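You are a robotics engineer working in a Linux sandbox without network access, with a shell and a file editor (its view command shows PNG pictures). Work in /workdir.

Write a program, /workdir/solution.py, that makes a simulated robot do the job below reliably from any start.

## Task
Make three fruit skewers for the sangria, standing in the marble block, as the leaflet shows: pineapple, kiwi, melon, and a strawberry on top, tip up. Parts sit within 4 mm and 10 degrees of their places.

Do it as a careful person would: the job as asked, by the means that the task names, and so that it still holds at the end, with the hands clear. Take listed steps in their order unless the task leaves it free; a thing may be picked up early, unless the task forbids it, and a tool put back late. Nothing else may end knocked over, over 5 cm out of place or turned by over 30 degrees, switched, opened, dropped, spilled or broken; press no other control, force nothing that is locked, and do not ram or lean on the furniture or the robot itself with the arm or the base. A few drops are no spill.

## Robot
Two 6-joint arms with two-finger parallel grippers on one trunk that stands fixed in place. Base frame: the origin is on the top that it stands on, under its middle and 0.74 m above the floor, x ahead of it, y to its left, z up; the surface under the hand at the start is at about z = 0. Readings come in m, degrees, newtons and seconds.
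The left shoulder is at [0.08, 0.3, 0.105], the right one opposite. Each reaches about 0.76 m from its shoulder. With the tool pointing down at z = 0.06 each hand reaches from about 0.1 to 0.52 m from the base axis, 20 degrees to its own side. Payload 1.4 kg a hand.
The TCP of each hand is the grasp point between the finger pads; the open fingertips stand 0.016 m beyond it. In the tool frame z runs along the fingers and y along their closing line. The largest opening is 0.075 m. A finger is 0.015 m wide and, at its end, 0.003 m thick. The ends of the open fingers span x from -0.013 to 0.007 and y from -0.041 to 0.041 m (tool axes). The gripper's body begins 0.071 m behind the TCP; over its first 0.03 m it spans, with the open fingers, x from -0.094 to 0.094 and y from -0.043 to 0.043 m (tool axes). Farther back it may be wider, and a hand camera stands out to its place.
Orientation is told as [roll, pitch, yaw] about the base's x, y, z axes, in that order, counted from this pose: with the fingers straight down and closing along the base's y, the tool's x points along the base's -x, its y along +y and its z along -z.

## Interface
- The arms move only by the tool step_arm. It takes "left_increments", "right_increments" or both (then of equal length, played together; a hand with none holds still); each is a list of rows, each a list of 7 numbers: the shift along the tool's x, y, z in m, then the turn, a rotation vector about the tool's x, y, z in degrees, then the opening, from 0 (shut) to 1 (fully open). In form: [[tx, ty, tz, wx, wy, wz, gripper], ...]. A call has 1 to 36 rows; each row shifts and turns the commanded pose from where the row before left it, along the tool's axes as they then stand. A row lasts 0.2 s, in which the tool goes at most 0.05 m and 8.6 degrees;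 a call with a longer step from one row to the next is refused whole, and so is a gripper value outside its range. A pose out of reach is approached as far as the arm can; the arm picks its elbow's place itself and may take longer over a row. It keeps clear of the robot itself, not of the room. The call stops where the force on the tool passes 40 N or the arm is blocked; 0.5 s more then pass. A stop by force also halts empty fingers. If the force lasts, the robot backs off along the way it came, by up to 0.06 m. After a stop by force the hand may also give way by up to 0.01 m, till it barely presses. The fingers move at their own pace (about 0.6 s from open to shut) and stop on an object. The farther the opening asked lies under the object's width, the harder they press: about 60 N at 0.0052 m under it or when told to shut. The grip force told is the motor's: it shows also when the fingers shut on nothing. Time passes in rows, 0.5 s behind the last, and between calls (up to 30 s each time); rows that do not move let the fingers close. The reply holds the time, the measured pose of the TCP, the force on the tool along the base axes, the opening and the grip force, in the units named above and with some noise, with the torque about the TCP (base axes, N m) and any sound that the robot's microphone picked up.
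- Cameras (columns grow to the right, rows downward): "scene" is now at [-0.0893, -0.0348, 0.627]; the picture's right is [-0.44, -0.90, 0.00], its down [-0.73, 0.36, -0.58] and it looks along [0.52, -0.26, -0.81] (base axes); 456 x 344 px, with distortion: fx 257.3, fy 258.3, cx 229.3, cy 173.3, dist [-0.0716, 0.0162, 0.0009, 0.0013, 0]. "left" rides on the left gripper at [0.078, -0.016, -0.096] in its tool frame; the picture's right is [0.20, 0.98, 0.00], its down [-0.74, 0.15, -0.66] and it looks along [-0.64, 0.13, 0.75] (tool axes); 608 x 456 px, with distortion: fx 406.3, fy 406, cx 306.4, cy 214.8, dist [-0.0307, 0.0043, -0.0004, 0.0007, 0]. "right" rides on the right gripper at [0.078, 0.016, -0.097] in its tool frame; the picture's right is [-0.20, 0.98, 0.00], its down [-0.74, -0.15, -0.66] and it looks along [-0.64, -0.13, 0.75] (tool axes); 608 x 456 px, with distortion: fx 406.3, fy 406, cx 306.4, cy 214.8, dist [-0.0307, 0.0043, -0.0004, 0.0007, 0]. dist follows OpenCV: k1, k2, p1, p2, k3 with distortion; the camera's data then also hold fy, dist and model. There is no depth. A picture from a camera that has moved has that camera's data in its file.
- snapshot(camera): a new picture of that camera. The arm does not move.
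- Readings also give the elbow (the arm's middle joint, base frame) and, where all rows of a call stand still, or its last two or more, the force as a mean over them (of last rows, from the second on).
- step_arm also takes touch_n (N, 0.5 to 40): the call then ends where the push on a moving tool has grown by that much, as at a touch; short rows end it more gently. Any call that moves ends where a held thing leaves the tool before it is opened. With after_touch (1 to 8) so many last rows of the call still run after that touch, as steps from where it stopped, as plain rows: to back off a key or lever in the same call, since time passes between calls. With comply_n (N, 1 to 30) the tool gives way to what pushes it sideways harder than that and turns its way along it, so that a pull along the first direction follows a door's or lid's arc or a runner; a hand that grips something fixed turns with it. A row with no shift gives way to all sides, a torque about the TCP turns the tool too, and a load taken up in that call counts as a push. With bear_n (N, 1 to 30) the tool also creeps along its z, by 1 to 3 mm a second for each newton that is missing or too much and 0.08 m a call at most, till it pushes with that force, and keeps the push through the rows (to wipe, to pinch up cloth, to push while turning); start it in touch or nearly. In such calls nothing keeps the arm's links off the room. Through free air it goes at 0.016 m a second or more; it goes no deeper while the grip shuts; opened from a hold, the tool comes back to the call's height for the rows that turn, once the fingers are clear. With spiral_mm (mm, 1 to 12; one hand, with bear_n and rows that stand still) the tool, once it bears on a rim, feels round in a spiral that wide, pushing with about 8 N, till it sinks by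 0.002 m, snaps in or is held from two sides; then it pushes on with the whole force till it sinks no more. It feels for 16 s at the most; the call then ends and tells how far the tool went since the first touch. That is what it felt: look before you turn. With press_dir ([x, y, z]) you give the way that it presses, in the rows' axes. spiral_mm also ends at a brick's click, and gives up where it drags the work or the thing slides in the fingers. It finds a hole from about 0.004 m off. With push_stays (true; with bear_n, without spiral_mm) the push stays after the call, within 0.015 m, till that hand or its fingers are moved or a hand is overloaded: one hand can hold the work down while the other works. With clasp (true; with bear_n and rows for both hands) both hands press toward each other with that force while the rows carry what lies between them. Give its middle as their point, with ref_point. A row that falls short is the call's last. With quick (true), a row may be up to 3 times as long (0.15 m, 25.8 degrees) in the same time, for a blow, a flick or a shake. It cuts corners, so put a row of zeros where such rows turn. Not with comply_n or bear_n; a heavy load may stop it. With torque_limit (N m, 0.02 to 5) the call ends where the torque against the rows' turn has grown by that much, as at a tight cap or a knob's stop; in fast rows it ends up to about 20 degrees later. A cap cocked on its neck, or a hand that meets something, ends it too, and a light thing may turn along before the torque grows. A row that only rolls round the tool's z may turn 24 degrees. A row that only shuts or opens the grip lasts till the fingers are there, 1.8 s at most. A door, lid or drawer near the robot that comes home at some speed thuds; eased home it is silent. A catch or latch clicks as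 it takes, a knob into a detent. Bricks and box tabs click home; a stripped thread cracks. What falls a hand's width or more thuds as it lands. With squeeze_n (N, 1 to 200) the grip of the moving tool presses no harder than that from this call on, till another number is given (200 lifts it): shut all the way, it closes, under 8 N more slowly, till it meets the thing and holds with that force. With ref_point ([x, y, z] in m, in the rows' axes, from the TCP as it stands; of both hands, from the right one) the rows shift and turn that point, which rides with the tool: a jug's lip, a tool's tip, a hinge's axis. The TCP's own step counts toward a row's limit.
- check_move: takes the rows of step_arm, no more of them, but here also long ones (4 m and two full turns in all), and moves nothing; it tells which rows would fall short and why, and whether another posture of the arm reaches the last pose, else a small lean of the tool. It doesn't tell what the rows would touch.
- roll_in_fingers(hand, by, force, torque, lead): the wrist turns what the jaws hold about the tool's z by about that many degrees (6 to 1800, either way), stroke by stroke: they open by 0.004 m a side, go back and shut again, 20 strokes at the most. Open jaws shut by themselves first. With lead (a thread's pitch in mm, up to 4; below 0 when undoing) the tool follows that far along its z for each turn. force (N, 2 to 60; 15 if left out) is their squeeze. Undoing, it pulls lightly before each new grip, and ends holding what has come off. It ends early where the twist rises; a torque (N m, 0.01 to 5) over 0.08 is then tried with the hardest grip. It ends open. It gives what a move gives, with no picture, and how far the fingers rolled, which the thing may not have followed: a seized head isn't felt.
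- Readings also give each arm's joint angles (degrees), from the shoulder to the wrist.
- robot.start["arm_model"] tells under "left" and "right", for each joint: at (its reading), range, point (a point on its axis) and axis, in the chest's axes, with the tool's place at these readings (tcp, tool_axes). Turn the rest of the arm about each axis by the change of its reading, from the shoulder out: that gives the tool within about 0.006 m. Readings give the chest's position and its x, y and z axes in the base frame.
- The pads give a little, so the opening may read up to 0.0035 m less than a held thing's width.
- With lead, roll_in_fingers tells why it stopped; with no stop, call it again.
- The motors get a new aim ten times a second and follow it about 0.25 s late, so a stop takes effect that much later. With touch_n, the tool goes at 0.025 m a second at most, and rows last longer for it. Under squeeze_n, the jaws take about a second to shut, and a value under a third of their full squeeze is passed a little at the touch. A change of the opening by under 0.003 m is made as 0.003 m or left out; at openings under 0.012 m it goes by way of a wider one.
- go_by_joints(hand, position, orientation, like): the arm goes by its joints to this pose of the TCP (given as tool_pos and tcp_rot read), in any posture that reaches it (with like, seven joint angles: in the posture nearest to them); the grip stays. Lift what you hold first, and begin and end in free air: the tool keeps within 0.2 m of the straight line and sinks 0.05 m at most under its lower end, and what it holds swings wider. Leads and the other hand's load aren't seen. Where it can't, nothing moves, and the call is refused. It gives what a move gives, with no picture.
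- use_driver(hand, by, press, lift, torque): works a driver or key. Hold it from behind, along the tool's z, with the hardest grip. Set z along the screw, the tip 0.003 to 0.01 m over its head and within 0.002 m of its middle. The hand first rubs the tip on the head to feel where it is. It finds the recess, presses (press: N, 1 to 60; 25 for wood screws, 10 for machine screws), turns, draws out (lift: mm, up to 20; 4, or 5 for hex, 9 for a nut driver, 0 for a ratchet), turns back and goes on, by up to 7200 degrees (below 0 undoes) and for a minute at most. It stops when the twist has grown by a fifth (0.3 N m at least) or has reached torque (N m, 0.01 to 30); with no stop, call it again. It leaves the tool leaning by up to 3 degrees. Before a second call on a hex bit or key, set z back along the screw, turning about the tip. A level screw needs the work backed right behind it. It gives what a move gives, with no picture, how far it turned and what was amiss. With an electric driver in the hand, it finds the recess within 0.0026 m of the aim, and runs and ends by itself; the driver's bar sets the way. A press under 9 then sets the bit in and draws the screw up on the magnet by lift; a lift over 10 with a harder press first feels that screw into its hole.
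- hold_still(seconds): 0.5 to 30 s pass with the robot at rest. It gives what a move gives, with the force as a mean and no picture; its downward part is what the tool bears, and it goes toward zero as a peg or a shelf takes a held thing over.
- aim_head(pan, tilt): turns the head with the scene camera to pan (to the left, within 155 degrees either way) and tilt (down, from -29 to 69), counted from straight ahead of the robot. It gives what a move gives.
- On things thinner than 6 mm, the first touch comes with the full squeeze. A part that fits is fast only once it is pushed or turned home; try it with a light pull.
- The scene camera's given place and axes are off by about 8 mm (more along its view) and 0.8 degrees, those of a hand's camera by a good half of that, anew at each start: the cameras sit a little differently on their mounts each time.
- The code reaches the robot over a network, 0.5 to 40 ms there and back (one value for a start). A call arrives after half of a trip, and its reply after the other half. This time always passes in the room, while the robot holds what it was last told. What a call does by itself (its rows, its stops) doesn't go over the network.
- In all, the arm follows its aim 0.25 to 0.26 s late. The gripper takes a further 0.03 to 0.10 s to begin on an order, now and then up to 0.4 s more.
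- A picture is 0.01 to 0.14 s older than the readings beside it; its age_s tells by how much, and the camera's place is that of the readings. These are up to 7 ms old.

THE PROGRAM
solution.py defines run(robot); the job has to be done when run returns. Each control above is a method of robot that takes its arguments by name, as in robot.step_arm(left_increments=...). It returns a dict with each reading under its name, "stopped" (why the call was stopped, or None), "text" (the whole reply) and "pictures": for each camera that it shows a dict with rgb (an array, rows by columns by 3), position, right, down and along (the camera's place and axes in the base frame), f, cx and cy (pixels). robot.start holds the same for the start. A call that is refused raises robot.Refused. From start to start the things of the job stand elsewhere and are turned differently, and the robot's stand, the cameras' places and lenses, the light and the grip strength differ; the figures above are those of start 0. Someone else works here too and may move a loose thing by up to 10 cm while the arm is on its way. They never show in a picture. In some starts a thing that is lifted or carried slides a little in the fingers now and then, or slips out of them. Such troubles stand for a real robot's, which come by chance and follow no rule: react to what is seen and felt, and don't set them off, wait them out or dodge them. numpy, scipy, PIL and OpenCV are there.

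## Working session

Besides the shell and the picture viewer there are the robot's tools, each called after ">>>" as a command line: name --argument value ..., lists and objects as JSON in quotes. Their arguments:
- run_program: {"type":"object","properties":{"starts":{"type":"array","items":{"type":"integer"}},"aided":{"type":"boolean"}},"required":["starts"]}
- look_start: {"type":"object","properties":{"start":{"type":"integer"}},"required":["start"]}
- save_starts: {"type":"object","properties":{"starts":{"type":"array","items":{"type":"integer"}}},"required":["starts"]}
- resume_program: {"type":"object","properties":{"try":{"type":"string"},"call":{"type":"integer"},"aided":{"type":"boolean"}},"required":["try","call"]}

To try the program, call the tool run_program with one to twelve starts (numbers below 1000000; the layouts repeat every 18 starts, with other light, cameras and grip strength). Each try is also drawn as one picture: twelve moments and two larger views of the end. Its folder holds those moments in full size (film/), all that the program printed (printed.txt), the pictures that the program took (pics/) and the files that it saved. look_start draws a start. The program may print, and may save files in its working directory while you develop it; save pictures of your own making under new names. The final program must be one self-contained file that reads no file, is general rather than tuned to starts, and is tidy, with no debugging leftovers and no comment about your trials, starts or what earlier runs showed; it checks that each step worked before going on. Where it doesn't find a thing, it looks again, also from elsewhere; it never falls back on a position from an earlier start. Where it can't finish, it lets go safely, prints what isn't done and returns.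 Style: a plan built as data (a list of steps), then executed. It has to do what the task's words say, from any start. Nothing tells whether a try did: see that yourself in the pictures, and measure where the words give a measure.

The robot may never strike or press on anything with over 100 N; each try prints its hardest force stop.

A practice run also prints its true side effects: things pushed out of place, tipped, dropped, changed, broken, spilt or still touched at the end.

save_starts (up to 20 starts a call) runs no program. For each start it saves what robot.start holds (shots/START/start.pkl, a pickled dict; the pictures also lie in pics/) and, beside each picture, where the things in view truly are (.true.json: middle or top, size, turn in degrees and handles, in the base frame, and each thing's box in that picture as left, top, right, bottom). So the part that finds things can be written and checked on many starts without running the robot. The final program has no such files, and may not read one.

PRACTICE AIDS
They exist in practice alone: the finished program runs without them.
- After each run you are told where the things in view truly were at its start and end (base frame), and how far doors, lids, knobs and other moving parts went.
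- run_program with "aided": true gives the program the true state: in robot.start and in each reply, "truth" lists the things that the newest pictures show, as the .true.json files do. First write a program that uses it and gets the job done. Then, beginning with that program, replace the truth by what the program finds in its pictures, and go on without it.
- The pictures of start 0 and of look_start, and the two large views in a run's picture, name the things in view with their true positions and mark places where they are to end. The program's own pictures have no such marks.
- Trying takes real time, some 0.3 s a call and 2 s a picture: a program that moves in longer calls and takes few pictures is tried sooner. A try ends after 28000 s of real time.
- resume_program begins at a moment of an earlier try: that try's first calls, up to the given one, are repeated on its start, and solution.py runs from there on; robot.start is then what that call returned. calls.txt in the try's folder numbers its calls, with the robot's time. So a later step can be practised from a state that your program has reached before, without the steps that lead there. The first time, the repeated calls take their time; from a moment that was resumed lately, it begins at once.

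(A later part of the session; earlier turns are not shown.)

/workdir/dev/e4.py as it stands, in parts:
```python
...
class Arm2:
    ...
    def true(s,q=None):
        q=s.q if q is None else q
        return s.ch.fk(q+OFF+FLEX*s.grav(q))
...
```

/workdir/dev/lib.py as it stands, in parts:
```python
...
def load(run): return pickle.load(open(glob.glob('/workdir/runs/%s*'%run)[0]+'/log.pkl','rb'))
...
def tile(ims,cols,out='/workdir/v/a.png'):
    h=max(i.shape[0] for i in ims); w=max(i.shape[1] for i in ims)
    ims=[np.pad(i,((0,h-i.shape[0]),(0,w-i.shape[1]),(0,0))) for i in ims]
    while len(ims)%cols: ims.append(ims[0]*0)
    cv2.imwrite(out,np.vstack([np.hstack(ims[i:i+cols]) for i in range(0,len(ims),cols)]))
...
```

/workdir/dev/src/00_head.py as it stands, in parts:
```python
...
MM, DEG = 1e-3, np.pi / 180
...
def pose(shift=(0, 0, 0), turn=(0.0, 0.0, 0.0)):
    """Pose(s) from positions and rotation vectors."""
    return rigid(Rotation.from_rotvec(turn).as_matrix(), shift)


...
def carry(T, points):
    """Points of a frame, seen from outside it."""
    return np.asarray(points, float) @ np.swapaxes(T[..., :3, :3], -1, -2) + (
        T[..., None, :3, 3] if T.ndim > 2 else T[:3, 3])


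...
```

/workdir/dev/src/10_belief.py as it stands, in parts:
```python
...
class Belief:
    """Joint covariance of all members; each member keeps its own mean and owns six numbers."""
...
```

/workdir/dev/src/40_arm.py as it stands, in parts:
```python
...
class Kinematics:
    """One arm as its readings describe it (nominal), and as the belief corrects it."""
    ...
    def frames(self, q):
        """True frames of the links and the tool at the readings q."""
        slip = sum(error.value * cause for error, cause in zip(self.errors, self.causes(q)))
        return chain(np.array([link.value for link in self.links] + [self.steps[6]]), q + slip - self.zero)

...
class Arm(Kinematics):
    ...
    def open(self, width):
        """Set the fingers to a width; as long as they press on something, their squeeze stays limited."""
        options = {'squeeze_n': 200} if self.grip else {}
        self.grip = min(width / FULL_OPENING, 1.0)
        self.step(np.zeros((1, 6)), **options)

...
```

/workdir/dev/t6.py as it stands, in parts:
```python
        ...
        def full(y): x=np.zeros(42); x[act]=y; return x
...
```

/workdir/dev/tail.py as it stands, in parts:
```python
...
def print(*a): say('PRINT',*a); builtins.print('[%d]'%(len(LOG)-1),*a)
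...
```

```bash
cd /workdir; cat dev/src/70_job.py; cat dev/tail.py; cat dev/build.sh
```

```text
# ---------------------------------------------------------------- the job

# The pad point (tool axes) meets the thing's axis at this height; tilts are the tool's lean from that axis.
Grasp = namedtuple('Grasp', 'pad height tilts best_tilt force')
FRUIT_GRASP = Grasp(np.array([0, 0, 10 * MM]), 11 * MM, np.arange(12, 49, 6) * DEG, 27 * DEG, 4)
SKEWER_GRASP = Grasp(np.array([-3 * MM, 0, 8 * MM]), 94 * MM, np.arange(8, 39, 5) * DEG, 12 * DEG, 20)
HOVER, CLOSE, ENGAGED = 10 * MM, 4 * MM, -7 * MM
YAWS = np.r_[-90:-30:15, -32, -25:26:5, 32, 45:91:15] * DEG


def grasp_of(shape):
    return SKEWER_GRASP if shape is SKEWER else FRUIT_GRASP


def hand_on(shape, yaw, tilt):
    """Pose(s) of the tool in the frame of the thing that it holds."""
    grasp = grasp_of(shape)
    return rigid(pointing(yaw, tilt), grasp.height * UP) @ pose(-grasp.pad)


def approach(shape, tool):
    """Where the tool starts from to take a thing: level for a skewer, else along the fingers."""
    return pose(-0.05 * tool[..., :3, 2] * (1, 1, 0) / norm(tool[..., :2, 2], axis=-1, keepdims=True)) @ tool \
        if shape is SKEWER else tool @ pose(-0.075 * UP)


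def lifted(shape, tool):
    return pose((0.032 if shape is SKEWER else 0.045) * UP) @ tool


def opening_for(shape):
    return shape.width + (0.03 if shape is SKEWER else 0.022)


def twist_for(shape, yaw):
    """The turn that sets a square part, threaded at a yaw, in line with the block, and the depth that it takes."""
    off = wrap(-yaw, np.pi / 2) * (not shape.round)
    twist = off - np.clip(off, -2 * DEG, 2 * DEG)
    return twist, np.minimum(-2 * ENGAGED + 0.12 * abs(twist), 0.075)


class Job(Scene):
    """The skills. Each one checks its result, and can be begun again from where a failure left things."""

    def seat(self, shape, hole):
        """Where a part goes: what carries it, the axis in that frame, and the heights of the rim and of its place."""
        if shape is SKEWER:
            return self.block, pose((HOLES[hole] * MM, 0, 0)), BLOCK.height, HOLE_FLOOR
        skewer, *beneath = self.stacks[hole]
        return skewer, np.eye(4), SKEWER.height, COLLAR + sum(fruit.shape.height for fruit in beneath)

    def pickups(self, arm, thing):
        """Yaws, and the readings and costs (tilts by yaws) of taking a thing up."""
        shape, place, tilts = thing.shape, thing.pose, grasp_of(thing.shape).tilts
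        natural = heading((place[:3, 3] - arm.shoulder) @ place[:3, :3])
        yaws = natural + YAWS[::2] if shape.round else natural - wrap(natural, np.pi / 2) + np.array([-90, 0, 90]) * DEG
        tools = place @ hand_on(shape, *np.reshape(np.meshgrid(yaws, tilts), (2, -1)))
        poses = np.stack([approach(shape, tools), lifted(shape, tools), tools], 1)
        q, costs = self.space(arm, opening_for(shape), without=[thing]).rate(poses, 7 * MM)
        return yaws, q[:, 0].reshape(len(tilts), -1, 6), costs.reshape(len(tilts), -1)

    def deliveries(self, arm, shape, hole, grips):
        """Yaws, and the readings and costs (grips by yaws) of bringing a part, held by each grip, to its seat."""
        base, axis, rim, place = self.seat(shape, hole)
        frame = base.pose @ axis
        yaws = heading((frame[:3, 3] - arm.shoulder) @ frame[:3, :3]) - heading(grips[0, :3, 2]) + YAWS
        twist, depth = twist_for(shape, yaws)
        if shape is SKEWER:
            stations = [(2 * HOVER, yaws), (0, yaws), (place - rim, yaws)]
        else:
            stations = [(HOVER, yaws), (ENGAGED, yaws), ((ENGAGED - depth) / 2, yaws + twist / 2), (-depth, yaws + twist)]
        places = [pose(np.outer(rim + height, UP), np.outer(yaw, UP)) for height, yaw in stations]
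        poses = frame @ np.stack(places, 1) @ grips[:, None, None]
        q, costs = self.space(arm, shape.width + 0.014, without=[arm.load]).rate(poses.reshape(-1, len(places), 4, 4), 7 * MM)
        return yaws, q[:, 0], costs.reshape(len(grips), -1) + 4 * abs(twist)

    def choose(self, shape, hole):
        """The arm, part and tilt for this hole that leave the most for the holes still to come."""
        things, grasp = self.spare(shape), grasp_of(shape)
        level = len(self.stacks[hole])
        holes = [hole] + [other for other, stack in enumerate(self.stacks) if other != hole and len(stack) == level]
        costs = []
        for arm in self.arms:
            up = np.array([self.pickups(arm, thing)[2].min(1) for thing in things])
            down = np.array([self.deliveries(arm, shape, other, hand_on(shape, 0, grasp.tilts))[2].min(1) for other in holes])
            bother = 2 * (not arm.calibrated) + 0.3 * (abs(arm.q - PARKED).max() < 5 * DEG)
            costs.append(up + down[:, None] + ((grasp.tilts - grasp.best_tilt) / (14 * DEG)) ** 2 + bother)
        costs = np.array(costs)
        table = costs.min((0, 3)).clip(max=100)
        table[0] = 1.1 * table[0] - 200
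        pick = linear_sum_assignment(table)[1][0]
        side, tilt = np.unravel_index(costs[:, 0, pick].argmin(), costs[:, 0, pick].shape)
        if np.isinf(costs[side, 0, pick, tilt]):
            raise Trouble(f'no {shape.name} can be brought there')
        return self.arms[side], things[pick], tilt

    def take(self, arm, thing, tilt):
        """Pick a thing up with one of its grasp's tilts."""
        shape, grasp = thing.shape, grasp_of(thing.shape)
        arm.open(opening_for(shape))
        yaws, q, costs = self.pickups(arm, thing)
        grip = hand_on(shape, yaws[self.go_best(arm, q[tilt], costs[tilt])], grasp.tilts[tilt])
        for _ in range(3):
            self.see(arm, thing)
            start = approach(shape, thing.pose @ grip)
            if norm(change(arm.pose, start)[:3]) < 6 * MM:
                break
            arm.follow([arm.straight(start)])
        path = arm.straight(thing.pose @ grip)
        if self.space(arm, without=[thing]).clearance(path)[:, 0].min() < 3 * MM:
            raise Trouble(f'something stands too near the {shape.name}')
        arm.follow([path], 0.012)
        arm.settle(thing.pose @ grip, grasp.pad, 1.0 * MM, arm.pose[:3, 1])
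        arm.shut(grasp.force)
        if not arm.grips(shape):
            arm.open(opening_for(shape))
            arm.follow([arm.straight(start)], 0.012)
            raise Trouble(f'the fingers missed the {shape.name}')
        self.loose.remove(thing)
        arm.hold(thing, grasp.height, grasp.pad)
        arm.follow([arm.straight(lifted(shape, arm.pose))], 0.012)

    def join(self, arm, hole):
        """Put the part in the hand into its hole or onto its skewer, and let go."""
        part, shape = arm.load, arm.load.shape
        base, axis, rim, place = self.seat(shape, hole)
        if self.unsure(arm, base):
            q, costs = self.deliveries(arm, shape, hole, inverse(part.value)[None])[1:]
            point, tool = carry(base.pose @ axis, 0.05 * UP), arm.tool(q[costs.argmin()])
            self.inspect(arm, [base, part, self.block], point, *arm.bearing(tool, point), 0.27)
        yaws, q, costs = self.deliveries(arm, shape, hole, inverse(part.value)[None])
        yaw = yaws[self.go_best(arm, q, costs[0])]
        twist, depth = twist_for(shape, yaw)
        ahead = (inverse(base.pose @ axis) @ arm.pose)[:3, 2] * (1, 1, 0)

        def tool_at(height):
            turned = yaw + np.interp(height - rim, (-depth, ENGAGED), (twist, 0))
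            return base.pose @ axis @ pose(aim + height * UP, turned * UP) @ inverse(part.value)

        def offset():
            return (inverse(base.pose @ axis) @ part.pose)[:3, 3] - aim - rim * UP

        # The camera judges worst along its line of sight, so a part that does not go on is tried nearer and farther.
        for aim in np.outer((0, 2.8, -2.8, 5.5, -5.5), ahead * MM / norm(ahead)):
            self.see(arm, base, part)
            arm.follow([arm.straight(tool_at(rim + CLOSE))], 0.005)
            for _ in range(4):
                arm.settle(tool_at(rim + CLOSE), part.value[:3, 3], 0.5 * MM)
                self.see(arm, base, part)
                if norm(offset()[:2]) < 1.0 * MM and abs(offset()[2] - CLOSE) < 2.5 * MM:
                    break
            else:
                raise Trouble(f'the {shape.name} does not come to rest over its place')
            above = pose((HOVER - CLOSE) * UP) @ arm.pose
            arm.follow([arm.straight(tool_at(rim + ENGAGED))], 0.004)
            if not self.look(arm, part, base) and offset()[2] < ENGAGED / 2 and norm((offset() + aim / 2)[:2]) < 4 * MM:
                break
            arm.follow([arm.straight(above)], 0.008)
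        else:
            raise Trouble(f'the {shape.name} does not go on')
        heights = np.linspace(rim + offset()[2], place + MM, 16)[1:]
        poses = np.array([tool_at(height) for height in heights])[:, None]
        q, costs = self.space(arm, shape.width + 0.014, without=[part]).rate(poses, 6 * MM)
        way_down = q[:np.isfinite(costs).cumprod().sum(), 0]
        if len(way_down):
            arm.follow([way_down], 0.008)
        turned = heading((inverse(base.pose) @ part.pose)[:3, 0])
        arm.load = None
        arm.open(shape.width + 0.014 + 0.016 * (shape is SKEWER))
        part.put(axis @ pose(place * UP, turned * UP * (shape is not SKEWER)), IN_HOLE if shape is SKEWER else ON_SKEWER, base)
        self.stacks[hole].append(part)
        self.withdraw(arm)

    # ---- steps

    def prepare(self):
        """Get the arms out of the way, find everything and learn the errors of the arm that is nearest."""
        for arm in self.arms:
            if not arm.anchored and abs(arm.q - PARKED).max() > 5 * DEG:
                self.draw_back(arm)
                self.park(arm)
        self.survey()
        if not self.spare(SKEWER):
            self.loose += [Thing(self.belief, SKEWER, pose((x * MM, 0, SLOT_FLOOR)), IN_SLOT, self.holder) for x in SLOTS]
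        arm = self.nearest_arm(self.block.point(0))
        self.calibrate(arm)
        self.inspect(arm, [self.holder, *self.spare(SKEWER)], self.holder.point(0.05), distance=0.32)
        for shape in FRUITS:
            self.gather(shape, len(HOLES))
        self.order = sorted(range(len(HOLES)), key=lambda hole: -norm(carry(self.block.pose, (HOLES[hole] * MM, 0, 0)) - arm.shoulder))

    def add(self, shape, rank):
        """Add a part to the skewer of this rank, counted from the far end of the block."""
        hole = self.order[rank]
        level = (SKEWER, *FRUITS).index(shape)
        if len(self.stacks[hole]) < level:
            raise Blocked('what belongs beneath it is missing')
        arm = next((arm for arm in self.arms if arm.load), None)
        if len(self.stacks[hole]) == level:
            if not arm:
                if shape is not SKEWER:
                    self.gather(shape, 1)
                if not self.spare(shape):
                    raise Trouble(f'no {shape.name} is to be found')
                arm, thing, tilt = self.choose(shape, hole)
                self.calibrate(arm)
                self.take(arm, thing, tilt)
            self.join(arm, hole)
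        part = self.stacks[hole][level]
        arm = arm or self.nearest_arm(part.point(0))
        point = part.point(0.05 * (shape is SKEWER))
        self.inspect(arm, [part, self.stacks[hole][0], self.block], point, arm.bearing(arm.pose, point)[0], 25 * DEG, 0.26)

    def finish(self):
        for arm in self.arms:
            self.park(arm)

    def recover(self, trouble):
        """Bring what is known up to date after a failure."""
        for arm in self.arms:
            if arm.load and not arm.grips(arm.load.shape):
                self.hints.append((1, arm.load.shape, arm.load.point(0) * (1, 1, 0)))
                arm.load = None
        thing = getattr(trouble, 'thing', None)
        if thing in self.loose and thing.shape is not SKEWER:
            self.loose.remove(thing)
            self.hints.append((1, thing.shape, thing.point(0)))
        elif thing:
            self.survey()


Step = namedtuple('Step', 'text skill arguments')
PLAN = ([Step('finding the block, the skewers and the fruit', Job.prepare, ())]
        + [Step(f'{shape.name} {rank + 1}', Job.add, (shape, rank)) for shape in (SKEWER, *FRUITS) for rank in range(3)]
        + [Step('taking the hands away', Job.finish, ())])
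ATTEMPTS = 5


def run(robot):
    job, undone = Job(robot), []
    for step in PLAN:
        trouble = None
        for _ in range(ATTEMPTS):
            try:
                if trouble:
                    job.recover(trouble)
                step.skill(job, *step.arguments)
                break
            except Trouble as error:
                trouble = error
                print(f'{step.text}: {trouble}')
        else:
            undone.append(step.text)
            break
    print('Not done: ' + ', '.join(undone) if undone else 'All three skewers are made.')


import pickle,time,traceback,builtins
LOG=[]; OUT=open('log.txt','w'); np.set_printoptions(linewidth=200,suppress=True,precision=1)
def say(*a): builtins.print('%d'%(len(LOG)-1),*a,file=OUT,flush=True)
def print(*a): say('PRINT',*a); builtins.print('[%d]'%(len(LOG)-1),*a)
class Rec:
    def __init__(self, robot):
        self.r = robot; self.start = robot.start; self.Refused = robot.Refused
        LOG.append(('start', {}, robot.start))
    def __getattr__(self, n):
        f = getattr(self.r, n)
        def g(**k):
            o = f(**k); s=dict(o); s['pictures']={c:{a:b for a,b in d.items() if a!='rgb'} for c,d in o['pictures'].items()}; LOG.append((n, k, s))
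            if o['stopped']: say('STOPPED',o['stopped'])
            return o
        return g
LINE=[]; STATES={}; JOB=[]
def _trace(self,thing,fit,surprise,doubt): LINE.append('%s%s %.2f/%d%s c%d'%(thing.shape.name[:2],'' if not doubt.any() else '?',fit.share,fit.edges,'' if thing.shape.name not in PAINTS else ' p%.1f'%fit.paint,surprise))
Scene.trace=_trace
_measure=Scene.measure
def measure(self,picture,thing,doubting=True):
    r=_measure(self,picture,thing,doubting); LINE.append({True:'|',False:'X|',None:thing.shape.name[:2]+' hid|'}[r]); return r
Scene.measure=measure
def state(self,eye):
    return dict(eye=eye.pose,things=[(t.shape.name,t.pose,t.shape.solids[0].points[0,0] if 0 else 0) for t in self.besides(None) if t.shape.name!='arm'],openings=[a.opening for a in self.arms])
_look=Scene.look
def look(self,arm,*w):
    LINE.clear(); r=_look(self,arm,*w); say('  look',arm.side[0],' '.join(LINE),'' if not arm.load else 'H%s %.0f'%((carry(arm.load.value,grasp_of(arm.load.shape).height*UP)-grasp_of(arm.load.shape).pad)/MM,np.degrees(np.arctan2(arm.load.value[0,2],-arm.load.value[2,2])))); LINE.clear(); STATES[len(LOG)-1]=state(self,arm.eye); return r
Scene.look=look
_disc=Scene.discover
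def discover(self,p):
    n=len(self.loose); _disc(self,p); say('  discover',' '.join(LINE),[(t.shape.name[:2],(t.pose[:2,3]/MM).round().tolist()) for t in self.loose[n:]]); LINE.clear(); STATES[len(LOG)-1]=state(self,p.eye)
Scene.discover=discover
def logged(cls,name,after):
    f=getattr(cls,name)
    def g(self,*a,**k):
        n=len(LOG); r=f(self,*a,**k); s=after(self,len(LOG)-n,r,*a)
        if s: say(name,s)
        return r
    setattr(cls,name,g)
logged(Job,'choose',lambda s,n,r,sh,h:'%s hole %d %s at %s tilt %d t=%ds'%(sh.name,h,r[0].side,(r[1].pose[:3,3]/MM).round(),r[2],time.time()-T0))
logged(Arm,'settle',lambda s,n,r,g,p,*a:'%d calls, left %s'%(n,(carry(g,p)-carry(s.pose,p))/MM))
logged(Arm,'shut',lambda s,n,r,*a:'%s'%[(round(o[s.side+'_opening']/MM,1),o[s.side+'_grasp_force']) for c,k,o in LOG[-n:]])
logged(Scene,'survey',lambda s,n,r:'%s %s'%(s.block.pose[:2,3]/MM,s.holder.pose[:2,3]/MM))
_follow=Arm.follow
def follow(self,legs,*a):
    _follow(self,legs,*a); goal=legs[-1][-1]; say('  move %s %d legs to'%(self.side[0],len(legs)),np.degrees(goal).round(),(self.pose[:3,3]/MM).round(),'off',gap(self.pose,self.tool(goal))[:3]/MM,'F',LOG[-1][2][self.side+'_ft_force'])
Arm.follow=follow
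_init=Scene.__init__
def init(self,robot): _init(self,robot); JOB.append(self)
Scene.__init__=init
_run=run; T0=time.time()
def run(robot):
    try: _run(Rec(robot))
    except Exception: s=traceback.format_exc(); say(s); builtins.print(s[-500:])
    finally:
        say('cpu',time.process_time(),'real',time.time()-T0); pickle.dump(LOG,open('log.pkl','wb')); pickle.dump(STATES,open('states.pkl','wb'))
cd /workdir; cat dev/src/*.py dev/tail.py "$@" > solution.py; python3 -m py_compile solution.py
```

```bash
cd /workdir; cat dev/mock.py dev/mall.sh dev/ed.py dev/lib.py dev/sheet.py; nproc; ls dev runs | head -80
```

```text
exec(open('/workdir/dev/lib.py').read())
import json
class Mock:
    Refused=ValueError
    def __init__(s,n):
        s.start=pickle.load(open(f'/workdir/shots/{n}/start.pkl','rb')); T={}
        for f in glob.glob(f'/workdir/shots/{n}/pics/*.true.json'):
            for t in json.load(open(f))['things']: T[(t['name'],tuple(t['centre']))]=t
        s.truth=list(T.values()); s.calls=s.pics=s.rows=0
def mstep(self,rows,**k):
    r=self.robot; r.calls+=1; r.rows+=len(rows)
    self.opening=self.grip*FULL_OPENING or self.want-MM; self.squeeze=10
    self.hand.shape=hand_shape(round(self.opening/MM,1))
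def msend(self,commands):
    self.anchored=True; self.robot.calls+=1+len(commands)//36; self.robot.rows+=len(commands)
def mturn(self,t): self.robot.calls+=1; self.passed(self.q+t)
Arm.anchor=lambda s:setattr(s,"anchored",True); Arm.step=mstep; Arm.send=msend; Arm.nudge=mturn; Arm.catch_up=lambda *a:0
def msurvey(self):
    for a in self.arms: self.park(a)
    if self.block: return
    T=self.robot.truth
    self.block=Thing(self.belief,BLOCK,tpose([t for t in T if NAMES.get(t['name']) is BLOCK][0]),ON_TABLE)
    c=np.array(sorted([t['centre'] for t in T if t['name']=='skewer'],key=lambda c:c[1]))
    self.holder=Thing(self.belief,HOLDER,pose(c[1]*(1,1,0),heading(c[2]-c[0])*UP),ON_TABLE)
    self.all=[(NAMES[t['name']],tpose(t)) for t in T if NAMES.get(t['name']) in FRUITS] if 0 else [(NAMES[t['name']],tpose(t)) for t in T if any(NAMES.get(t['name']) is f for f in FRUITS)]
    for sh in FRUITS:   # hidden ones: put a stand-in on a free grid place of the nearest plate
        while sum(a is sh for a,_ in self.all)<3:
            P=np.array([p[:3,3] for _,p in self.all]); D=cdist(P,P); cand=[P[a]+P[b]-P[c] for a in range(len(P)) for b in range(len(P)) for c in range(len(P)) if max(D[a,c],D[b,c])<.09 and .09<D[a,b]<.12]
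            cand=[c for c in cand if cdist([c],P).min()>.05]; self.all.append((sh,pose(cand[0])))
    self.hints=[(1,sh,p[:3,3]) for sh,p in self.all]; self.wall=max(t.pose[0,3] for t in self.things())+.03
def mlook(self,arm,*w):
    self.robot.pics+=1; self.picture=arm; d=arm.robot.start['pictures'][arm.side]; pic=Picture.__new__(Picture); pic.eye=arm.eye; pic.dist=np.array(d['dist']); pic.focal=np.array([d['f']]*2); pic.middle=np.array([d['cx'],d['cy']]); pic.size=np.array([608,456])
    others=[o for a in self.arms for o in(a.hand,a.load) if o]+self.things()
    for t in w[:1]:
        o=pic.outline(t.shape,t.pose,pic.blockers(t.shape,t.pose,[x for x in others if x is not t]))
        if len(o.pixels)<30: print('   little seen',t.shape.name,len(o.pixels))
    return []
def mdisc(self,arm):
    for sh,p in self.all[:]:
        v=carry(inverse(arm.eye.pose),p[:3,3])
        if abs(v[0]/v[2])<.7 and abs(v[1]/v[2])<.5 and norm(v)<.45: self.loose.append(Thing(self.belief,sh,p,ON_PLATE)); self.all=[x for x in self.all if x[1] is not p]
    self.wall=max(t.pose[0,3] for t in self.things())+.03
Job.glance=lambda *a:0; Job.unsure=lambda *a:False; Job.survey=msurvey; Job.look=mlook; Job.discover=mdisc
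_take=Job.take; _open=Arm.open; V='-v' in sys.argv; NOTE=[]
def mtake(self,arm,thing,tilt):
    arm.want=thing.shape.width; NOTE.append('%s%s%d'%(arm.side[0].upper(),thing.shape.name[:2],round(grasp_of(thing.shape).tilts[tilt]/DEG))); _take(self,arm,thing,tilt)
def mopen(self,w):
    pass
    _open(self,w)
Job.take=mtake; Arm.open=mopen
if __name__=='__main__':
  for n in [int(a) for a in sys.argv[1:] if a.isdigit()]:
    r=Mock(n); t0=time.time(); NOTE.clear(); run(r); print(n,'calls',r.calls,'pics',r.pics,'rows',r.rows,'%.0fs'%(time.time()-t0),' '.join(NOTE),flush=True)
(timeout 550 python3 dev/mock.py 0 1 2 3 4 5 6 7 8 > /tmp/m0.txt 2>&1 &  timeout 550 python3 dev/mock.py 9 10 11 12 13 14 15 16 17 > /tmp/m1.txt 2>&1; wait); cat /tmp/m0.txt /tmp/m1.txt | grep -v 'All three' | uniq | cut -c1-250
import sys
def sub(f,a,b,n=1):
    p='/workdir/dev/src/'+[x for x in __import__('os').listdir('/workdir/dev/src') if x.startswith(f)][0]; s=open(p).read()
    assert s.count(a)>=1,('missing',f,a[:70]); assert n==0 or s.count(a)==n,('count',s.count(a),f,a[:70]); open(p,'w').write(s.replace(a,b))
def between(f,a,z,b):
    p='/workdir/dev/src/'+[x for x in __import__('os').listdir('/workdir/dev/src') if x.startswith(f)][0]; s=open(p).read()
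    assert s.count(a)==1,('count',s.count(a),f,a[:70]); i=s.index(a); j=s.index(z,i+1) if z else len(s); open(p,'w').write(s[:i]+b+s[j:])
import glob,pickle,time,sys
for _f in sorted(glob.glob('/workdir/dev/src/*.py')): exec(compile(open(_f).read(),_f,'exec'))
np.set_printoptions(linewidth=200,suppress=True,precision=2)
NAMES={'marble skewer block':BLOCK,'skewer':SKEWER,'pineapple chunk':PINEAPPLE,'kiwi round':KIWI,'melon ball':MELON,'hulled strawberry':STRAWBERRY,'drying rack':HOLDER}
def load(run): return pickle.load(open(glob.glob('/workdir/runs/%s*'%run)[0]+'/log.pkl','rb'))
def tpose(t): return pose(np.array(t['centre'])-[0,0,t['size'][2]/2],(0,0,t['yaw']*DEG))
def overlay(pic,items,scale=2,gamma=.8):
    im=cv2.resize((255*(pic.rgb.clip(0,255)/255)**gamma).astype(np.uint8)[...,::-1],None,fx=scale,fy=scale,interpolation=cv2.INTER_CUBIC)
    for px,col in items:
        for p in px: cv2.circle(im,tuple(int(round(v)) for v in ((p+.5)*scale-.5)*16),int(10*scale/2),col,-1,cv2.LINE_AA,4)
    return im
def tile(ims,cols,out='/workdir/v/a.png'):
    h=max(i.shape[0] for i in ims); w=max(i.shape[1] for i in ims)
    ims=[np.pad(i,((0,h-i.shape[0]),(0,w-i.shape[1]),(0,0))) for i in ims]
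    while len(ims)%cols: ims.append(ims[0]*0)
    cv2.imwrite(out,np.vstack([np.hstack(ims[i:i+cols]) for i in range(0,len(ims),cols)]))
def plot(series,xl,yl,size=(620,150),title=''):
    im=np.full((size[1],size[0],3),255,np.uint8); f=lambda x,y:(int((x-xl[0])/(xl[1]-xl[0])*size[0]),int((yl[1]-y)/(yl[1]-yl[0])*size[1]))
    for v in np.arange(np.ceil(yl[0]*2)/2,yl[1],.5 if yl[1]<3 else 2): cv2.line(im,f(xl[0],v),f(xl[1],v),(120,)*3 if v==0 else (215,)*3)
    if xl[1]<10:
        for v in np.arange(np.ceil(xl[0]*2)/2,xl[1],.5): cv2.line(im,f(v,yl[0]),f(v,yl[1]),(120,)*3 if v==0 else (215,)*3)
    for x,y,c,r in series: cv2.circle(im,f(x,y),r,c,-1)
    cv2.rectangle(im,(0,0),(size[0]-1,size[1]-1),(0,0,0)); cv2.putText(im,title,(4,14),0,.5,(0,0,0)); return im
exec(open('/workdir/dev/lib.py').read()); exec(open('/workdir/dev/pics.py').read())
# sheet.py RUN cols scale [o] [cX0,Y0,X1,Y1] calls...
run,cols,sc=sys.argv[1],int(sys.argv[2]),float(sys.argv[3]); M,L=picmap(run); rest=sys.argv[4:]
S=pickle.load(open(rundir(run)+'/states.pkl','rb')) if 'o' in rest else {}
crop=[list(map(int,a[1:].split(','))) for a in rest if a[0]=='c']
calls=[]
for a in rest:
    if a[0].isdigit():
        lo,hi=map(int,(a.split('-')*2)[:2]); calls+=[n for n in sorted(M) if lo<=n<=hi]
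SH={s.name:s for s in (BLOCK,HOLDER,SKEWER,*FRUITS)}
class E_: pass
ims=[]
for n in calls:
    im=cv2.imread(M[n]); cam=list(L[n][2]['pictures'])[0]; d=dict(L[n][2]['pictures'][cam],rgb=im)
    im=cv2.resize(im,None,fx=sc,fy=sc,interpolation=cv2.INTER_AREA if sc<1 else cv2.INTER_CUBIC)
    if n in S:
        e=E_(); e.pose=S[n]['eye']; lens=Lens(d,e); ops=iter(S[n]['openings'])
        for name,P,_ in S[n]['things']:
            sh=hand_shape(round(next(ops)/MM,1)) if name=='hand' else SH[name]
            for p in lens.outline(sh,P,[],6).pixels: cv2.circle(im,tuple(int(round(v)) for v in ((p+.5)*sc-.5)*16),12,(255,255,0),-1,cv2.LINE_AA,4)
    if cam!='scene': im=im[::-1,::-1].copy()
    if crop: x0,y0,x1,y1=[int(v*sc) for v in crop[0]]; im=im[y0:y1,x0:x1].copy()
    cv2.putText(im,str(n),(4,14),0,0.5,(0,255,255),1); ims.append(im)
tile(ims,cols)
2
dev:
base.py
blockfits.pkl
build.sh
cam.py
e1.py
e2.py
e3.py
e4.py
e5.py
e6.py
ed.py
fingers.pkl
kin.py
lib.py
m1.py
m2.py
m3.py
m9.py
m9b.py
m9c.py
mall.sh
mock.py
pics.py
resp.pkl
s1.py
s2.py
s3.py
s4.py
s5.py
shapefit.py
sheet.py
src
src_v1
t1.py
t10.py
t11.py
t12.py
t2.py
t3.py
t4.py
t5.py
t6.py
t7.py
t8.py
t9.py
tail.py
tail0.py
u1.py
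u2.py
u3.py
u4.py
u5.py
u6.py
u7.py
w1.py
w2.py
w3.py
w4.py
w5.py
w6.py
w7.py
w8.py
w9.py
x_base.py
x_grip.py
x_self.py

runs:
002_start1
003_start0
004_start0
005_start13
005_start3
005_start8
006_start8
007_start8
008_start8
009_start8
010_start21
```

```bash
cd /workdir; cat > dev/q1.py <<'E'
exec(open('/workdir/dev/lib.py').read())
L=load('017_start52')
for i,(n,k,o) in enumerate(L):
    if i and ('out of reach' in o['text'] or o['stopped']): print(i,o['stopped'],o['text'][:500]); 
b=Belief(); a=Kinematics(b,L[0][2],'right')
np.set_printoptions(precision=3)
F=a.frames(np.radians([0,20,85,65,90,0]))
for f in F: print(f[:3,3],f[:3,2])
E
python3 dev/q1.py; for n in 44 48; do grep -n -B6 -A3 PRINT runs/017_start$n/log.txt | cut -c1-220 | head -70; done
```

```text
26 None clock: 70.9
left_tool_pos: [-0.2052, 0.6375, 0.2217]
left_tcp_rot: [0.0, -28.9, 128.2]
left_ft_force: [0.3, -1.2, 0.5]
left_ft_torque: [0.02, 0.0, 0.06]
left_opening: 0.0749
left_grasp_force: 0.1
left_joint angles: [-128.1, 22.7, 0.0, 56.6, 71.8, 90.1, 0.1]
left_elbow: [-0.0149, 0.396, 0.349]
right_tool_pos: [0.152, -0.2912, 0.1336]
right_tcp_rot: [0.9, -9.7, -36.4]
right_ft_force: [0.5, -0.8, 0.9]
right_ft_torque: [0.05, -0.06, 0.05]
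right_opening: 0.0749
right_grasp_force: 0.0
right_joint angl
34 None clock: 94.8
left_tool_pos: [-0.2054, 0.6375, 0.2215]
left_tcp_rot: [0.1, -28.9, 128.2]
left_ft_force: [-0.3, -1.8, -0.8]
left_ft_torque: [0.01, -0.04, 0.02]
left_opening: 0.0749
left_grasp_force: 0.1
left_joint angles: [-128.2, 22.7, 0.0, 56.6, 71.8, 90.1, 0.0]
left_elbow: [-0.0149, 0.396, 0.349]
right_tool_pos: [0.1432, -0.308, 0.1243]
right_tcp_rot: [0.5, -15.4, -37.6]
right_ft_force: [-0.8, 3.3, 0.2]
right_ft_torque: [0.07, -0.08, 0.05]
right_opening: 0.0749
right_grasp_force: 0.0
right_joint
42 None clock: 119.2
left_tool_pos: [-0.2055, 0.6375, 0.2211]
left_tcp_rot: [0.1, -28.9, 128.2]
left_ft_force: [0.7, 0.2, -0.2]
left_ft_torque: [0.02, -0.01, 0.04]
left_opening: 0.0749
left_grasp_force: 0.0
left_joint angles: [-128.2, 22.8, 0.0, 56.5, 71.8, 90.1, 0.0]
left_elbow: [-0.016, 0.3959, 0.3479]
right_tool_pos: [0.1416, -0.3152, 0.131]
right_tcp_rot: [0.8, -11.9, -40.1]
right_ft_force: [-0.6, -2.6, -0.2]
right_ft_torque: [0.08, 0.0, 0.08]
right_opening: 0.0749
right_grasp_force: 0.0
right_joint
50 None clock: 143.4
left_tool_pos: [-0.2056, 0.6375, 0.2209]
left_tcp_rot: [0.1, -28.9, 128.2]
left_ft_force: [-0.3, -0.6, 0.0]
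left_ft_torque: [0.0, -0.04, 0.03]
left_opening: 0.0749
left_grasp_force: 0.0
left_joint angles: [-128.2, 22.8, 0.0, 56.5, 71.8, 90.1, 0.0]
left_elbow: [-0.016, 0.3959, 0.3479]
right_tool_pos: [0.1424, -0.3232, 0.116]
right_tcp_rot: [0.7, -13.7, -46.6]
right_ft_force: [1.8, 3.8, 0.0]
right_ft_torque: [0.03, -0.02, -0.03]
right_opening: 0.0749
right_grasp_force: 0.0
right_joint
58 None clock: 167.2
left_tool_pos: [-0.2058, 0.6374, 0.2207]
left_tcp_rot: [0.1, -28.8, 128.1]
left_ft_force: [0.1, -0.1, 0.0]
left_ft_torque: [0.0, 0.0, 0.03]
left_opening: 0.0749
left_grasp_force: 0.1
left_joint angles: [-128.2, 22.8, 0.0, 56.5, 71.8, 90.1, 0.0]
left_elbow: [-0.016, 0.3959, 0.3479]
right_tool_pos: [0.1415, -0.3161, 0.1225]
right_tcp_rot: [0.3, -17.7, -44.6]
right_ft_force: [2.0, 1.4, 3.8]
right_ft_torque: [0.01, -0.07, 0.0]
right_opening: 0.0749
right_grasp_force: 0.1
right_joint ang
[ 0.06  -0.3    0.064] [0. 0. 1.]
[ 0.08  -0.3    0.105] [-0.  1.  0.]
[ 0.17  -0.3    0.353] [-0.  1.  0.]
[ 0.423 -0.3    0.348] [-0.  1.  0.]
[ 0.474 -0.3    0.282] [-0.985 -0.    -0.17 ]
[ 0.441 -0.3    0.24 ] [ 0.17   0.    -0.985]
[ 0.42  -0.3    0.103] [ 0.17   0.    -0.985]
123-142   move r 3 legs to [-72. -26. 134.  47.  71. -31.] [ 158. -495.   90.] off [-0.1 -1.4 -0.3] F [1.7, 1.3, 2.6]
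124-143   look r bl hid| pi 1.00/94 p0.5 c3 | ki 0.99/74 p0.5 c2 | me 1.00/47 p0.1 c0 | st 0.90/57 p0.5 c2 | ki 1.00/70 p0.8 c1 | 
125-144   move r 1 legs to [-66. -15. 142.  25.  74. -25.] [ 188. -517.   24.] off [-0.1  0.   0.5] F [-0.7, -0.8, 2.8]
126-144 settle 0 calls, left [0.9 0.7 0.4]
127-146 shut [(0.0, 20.2), (0.0, 20.1)]
128-148   move r 1 legs to [-72. -26. 134.  47.  71. -30.] [ 158. -496.   88.] off [ 0.4 -0.3  1.6] F [1.4, 0.6, -2.2]
129:148 PRINT pineapple 3: the fingers missed the pineapple
130-148 choose pineapple hole 0 right at [ 193. -519.    5.] tilt 3 t=482s
131-150   move r 1 legs to [-72. -26. 134.  47.  71. -31.] [ 157. -496.   90.] off [ 0.4 -0.4  0. ] F [0.9, -0.5, -3.2]
132-151   look r bl hid| pi 0.04/4 p0.1 c1 pi? 0.22/21 p0.4 c63 pi? 1.00/82 p0.5 c20 | ki 0.97/73 p0.5 c2 | me 0.93/42 p0.1 c1 | st 0.90/57 p0.5 c1 | ki 1.00/71 p0.8 c1 | 
133-152   move r 1 legs to [-73. -17. 128.  44.  70. -34.] [ 165. -532.   89.] off [-0.3 -1.   0.2] F [0.2, 5.2, -3.0]
134-153   look r bl hid| pi 0.99/93 p0.5 c1 | me 0.96/67 p0.2 c1 | ki 0.96/89 p0.5 c2 | st 0.99/67 p0.5 c0 | ki 1.00/78 p0.8 c1 | 
135:153 PRINT pineapple 3: something stands too near the pineapple
136-153 choose pineapple hole 0 right at [ 202. -554.    5.] tilt 3 t=494s
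137-155   move r 1 legs to [-45.  -4. 116.  59. 119.  79.] [ 222. -518.   90.] off [ 0.4 -0.4 -0.6] F [-4.1, 1.4, -2.0]
138-156   look r bl hid| pi 1.00/95 p0.7 c2 | st 0.92/93 p0.6 c1 | me 0.98/61 p0.2 c1 | 
--
311-369   look r st 0.60/54 p0.8 c4 | sk 0.93/64 c1 | bl 0.95/40 c0 | me 1.00/49 p0.4 c0 | st 0.86/54 p0.8 c0 | me 0.97/29 p0.7 c0 | sk 0.86/25 c0 | H[1.4 0.1 0.8] -35
312-370   move r 1 legs to [ 30. -48. 131.  66. 109.  27.] [ 204. -259.  147.] off [ 0.7 -0.8 -0.5] F [1.4, 0.1, 2.3]
313-372   move r 1 legs to [ 34. -44. 119.  74. 111.  30.] [ 200. -254.  192.] off [-0.4 -1.7 -0.7] F [0.5, -1.7, -3.3]
314-373   move r 2 legs to [ 37. -46. 119.  87. 100.  33.] [ 136. -251.  177.] off [ 0.8 -0.6 -0.3] F [0.6, -0.2, 1.7]
315-374   look r sk 0.81/30 c7 | bl 0.97/93 c2 | st 0.95/70 p0.8 c0 | me 1.00/27 p0.7 c1 | ki 0.98/54 p0.9 c1 | pi 0.97/31 p0.9 c0 | st hid| 
316-376   move r 1 legs to [-128.   22.   57.   72.   90.    0.] [-199. -627.  212.] off [-1.1  0.4 -0.5] F [4.1, 3.7, -3.8]
317:376 PRINT All three skewers are made.
318-376 cpu 85.813889414 real 1216.6220111846924
178-206   move r 1 legs to [ 70.  45.  57.  37. 104.  18.] [294. 228.  82.] off [-5.7  0.9 -1.3] F [-2.3, -9.4, -1.6]
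179-207   look r bl hid| ki 1.00/102 p0.9 c1 | me 1.00/89 p0.4 c0 | 
180-208   move r 1 legs to [ 70.  45.  56.  37. 104.  18.] [293. 229.  80.] off [-4.8  0.6  0.4] F [-4.2, -15.4, -3.8]
181-209   move r 1 legs to [ 68.  62.  39.  37. 103.  16.] [325. 265.  25.] off [-5.6  0.3 -1.2] F [-3.7, -9.9, -1.2]
182-214 settle 5 calls, left [ 0.7 -1.4 -0.5]
183-216 shut [(38.2, 3.9), (38.2, 4.1)]
184:216 PRINT kiwi 3: the right arm cannot follow a straight line there
185-217   move r 1 legs to [ 64. -25. 115.  45.  94.  -2.] [195. -52. 197.] off [0.1 1.4 1.3] F [0.5, 3.0, 2.7]
186-218   look r ki 0.95/95 p0.9 c1 | sk 0.92/69 c1 | bl hid| st 0.87/46 p0.8 c0 | me 1.00/43 p0.5 c0 | me 1.00/40 p0.5 c0 | H[ 0.  -0.2 -0.5] -41
187-219   move r 1 legs to [ 64. -24. 114.  46.  93.  -1.] [195. -51. 194.] off [ 0.5 -0.8 -1.9] F [-1.9, -0.2, -2.8]
--
211-259   move r 1 legs to [ 78. -22. 119.  49.  92.   2.] [121. -47. 144.] off [ 0.1 -1.   1.1] F [1.4, 2.1, 1.2]
212-260   move r 1 legs to [ 91. -23. 108.  71. 101.  29.] [ 72. -93. 183.] off [0.2 0.7 2.3] F [2.1, -0.2, -3.9]
213-261   look r sk 0.85/55 c3 | bl 1.00/217 c0 | me 1.00/46 p0.6 c0 | ki 0.96/46 p1.0 c0 | pi 0.96/27 p1.0 c3 | sk 0.86/31 c1 | ki 1.00/57 p0.9 c2 | 
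214-261 choose melon hole 2 right at [264. 236.   5.] tilt 3 t=856s
215-263   move r 2 legs to [ 66.  43.  55.  50.  77. -23.] [260. 192.  87.] off [0.7 0.6 2.3] F [-1.3, -0.6, 0.4]
216-264   look r bl hid| me 0.08/6 p0.0 c7 me? 0.15/11 p0.0 c26 me? 0.12/9 p0.0 c5 X| 
217:264 PRINT melon 2: the melon is not where it was thought to be
218-264 choose melon hole 2 right at [ 257. -348.    5.] tilt 3 t=867s
219-267   move r 2 legs to [  6. -38. 138.  57. 112.  45.] [ 227. -318.   90.] off [-0.2  0.5 -0.1] F [1.1, 2.7, 1.8]
220-268   look r bl hid| me 0.99/78 p0.3 c5 | st 0.99/67 p0.6 c0 | st 0.94/65 p0.7 c0 | 
--
324-408   look r st 0.85/90 p0.6 c0 | sk 0.97/60 c15 | bl hid| st 0.94/64 p0.7 c1 | st 0.83/92 p0.7 c0 | me 1.00/34 p0.7 c1 | sk 0.76/29 c0 | H[ 2.3  0.1 -1. ] -33
325-409   move r 1 legs to [ 63. -18. 119.  43.  91.   2.] [194. -48. 141.] off [ 2.2 -0.3 -0.8] F [1.3, 2.8, 2.7]
326-411   move r 1 legs to [ 64. -25. 116.  53.  93.   3.] [175. -75. 169.] off [ 0.4 -1.6  1.2] F [2.3, 0.1, -3.0]
327-412   move r 1 legs to [ 64. -28. 107.  74.  88.  -2.] [ 139. -132.  204.] off [ 0.8 -1.4  0.1] F [-0.8, 0.6, -3.1]
328-413   look r sk 0.71/22 c2 | bl 0.99/146 c0 | st 1.00/63 p0.7 c1 | st 1.00/66 p0.8 c0 | st 0.88/43 p0.7 c1 | me 0.96/22 p0.8 c0 | me 0.96/22 p0.7 c1 | 
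329-415   move r 1 legs to [-128.   22.   57.   72.   90.    0.] [-199. -627.  205.] off [ 3.7 -1.1  2. ] F [2.0, 2.2, -1.4]
330:415 PRINT All three skewers are made.
331-415 cpu 90.291198674 real 1364.3970532417297
```

```bash
cd /workdir; for d in runs/017*; do echo $d; grep -n 'H\[' $d/log.txt | grep -E 'look . (..) [^|]*\?' | cut -c1-200 | head -8; done
```

```text
runs/017_start37
runs/017_start38
37:38   look r sk 0.95/225 c27 sk? 0.95/224 c19 | bl 0.99/70 c3 | sk 0.86/177 c5 | ho 0.98/212 c14 | ki 1.00/75 p1.0 c0 | ki 1.00/68 p0.9 c0 | H[-2.5  0.5  0.1] -17
58:76   look r sk 0.85/198 c99 sk? 0.93/223 c2 | bl 0.98/51 c5 | sk 0.94/206 c1 | ho 0.95/200 c2 | ki 1.00/64 p0.9 c0 | ki 0.99/68 p0.9 c0 | H[-6.1  0.2  1.3] -23
65:82   look r sk 0.93/186 c30 sk? 0.94/197 c0 | bl 0.98/62 c1 | sk 0.91/201 c0 | ho 0.95/205 c3 | ki 1.00/54 p0.9 c0 | ki 1.00/71 p0.9 c0 | H[-6.5  0.1  1.5] -24
72:88   look r sk 0.93/188 c54 sk? 0.94/199 c0 | bl 1.00/52 c2 | sk 0.90/193 c1 | ho 0.96/205 c2 | ki 1.00/61 p0.9 c0 | ki 0.97/67 p0.9 c0 | H[-6.6  0.1  1.5] -26
runs/017_start39
runs/017_start40
runs/017_start42
133:158   look r pi 0.95/76 p0.9 c54 pi? 0.56/50 p0.5 c7 pi? 0.95/78 p0.9 c4 | sk 0.78/71 c0 | bl 0.98/50 c2 | sk 0.69/29 c3 | pi 1.00/46 p0.8 c4 | sk 0.53/16 c2 X| pi 1.00/29 p0.9 c1 | H[ 1.9 -0.1  1
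runs/017_start44
runs/017_start48
runs/017_start50
189:217   look l ki 0.92/108 p0.9 c34 ki? 0.89/106 p0.9 c14 | sk 0.97/59 c4 | bl 1.00/24 c0 | sk 0.82/23 c2 | ki 0.98/54 p0.9 c0 | pi 1.00/23 p0.7 c3 | ho 0.96/106 c1 | H[ 4.1 -0.2  2.1] -29
runs/017_start51
runs/017_start52
```

```bash
cd /workdir; cat > dev/q2.py <<'E'
exec(open('/workdir/dev/lib.py').read())
import json
ims=[]
for n in range(18):
    T={}
    for f in glob.glob(f'/workdir/shots/{n}/pics/*.true.json'):
        for t in json.load(open(f))['things']: T[(t['name'],tuple(t['centre']))]=t
    im=np.full((170,400,3),255,np.uint8); f=lambda p:(int(200-p[1]*280),int(160-p[0]*280))
    for y in(-.3,.3): cv2.circle(im,f((.06,y)),14,(0,0,0),-1)
    for t in T.values():
        c=np.array(t['centre']); s=np.array(t['size'])/2
        P=carry(pose(c,(0,0,t['yaw']*DEG)),[(s[0],s[1],0),(s[0],-s[1],0),(-s[0],-s[1],0),(-s[0],s[1],0)])
        col={'pineapple chunk':(0,200,230),'kiwi round':(0,160,0),'melon ball':(0,120,255),'hulled strawberry':(0,0,220),'marble skewer block':(255,0,0),'skewer':(0,0,0)}.get(t['name'],(170,170,170))
        cv2.polylines(im,[np.array([f(p) for p in P])],True,col,1)
    cv2.putText(im,str(n),(4,14),0,.5,(0,0,0)); cv2.rectangle(im,(0,0),(399,169),(0,0,0)); ims.append(im)
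tile(ims,3); print({(t['name'],tuple(t['size'])) for t in T.values()})
E
python3 dev/q2.py
```

```text
{('marble skewer block', (0.22, 0.076, 0.032)), ('kiwi round', (0.04, 0.04, 0.016)), ('pineapple chunk', (0.029, 0.029, 0.019)), ('hulled strawberry', (0.033, 0.033, 0.032)), ('skewer', (0.022, 0.022, 0.16)), ('melon ball', (0.029, 0.029, 0.023))}
```

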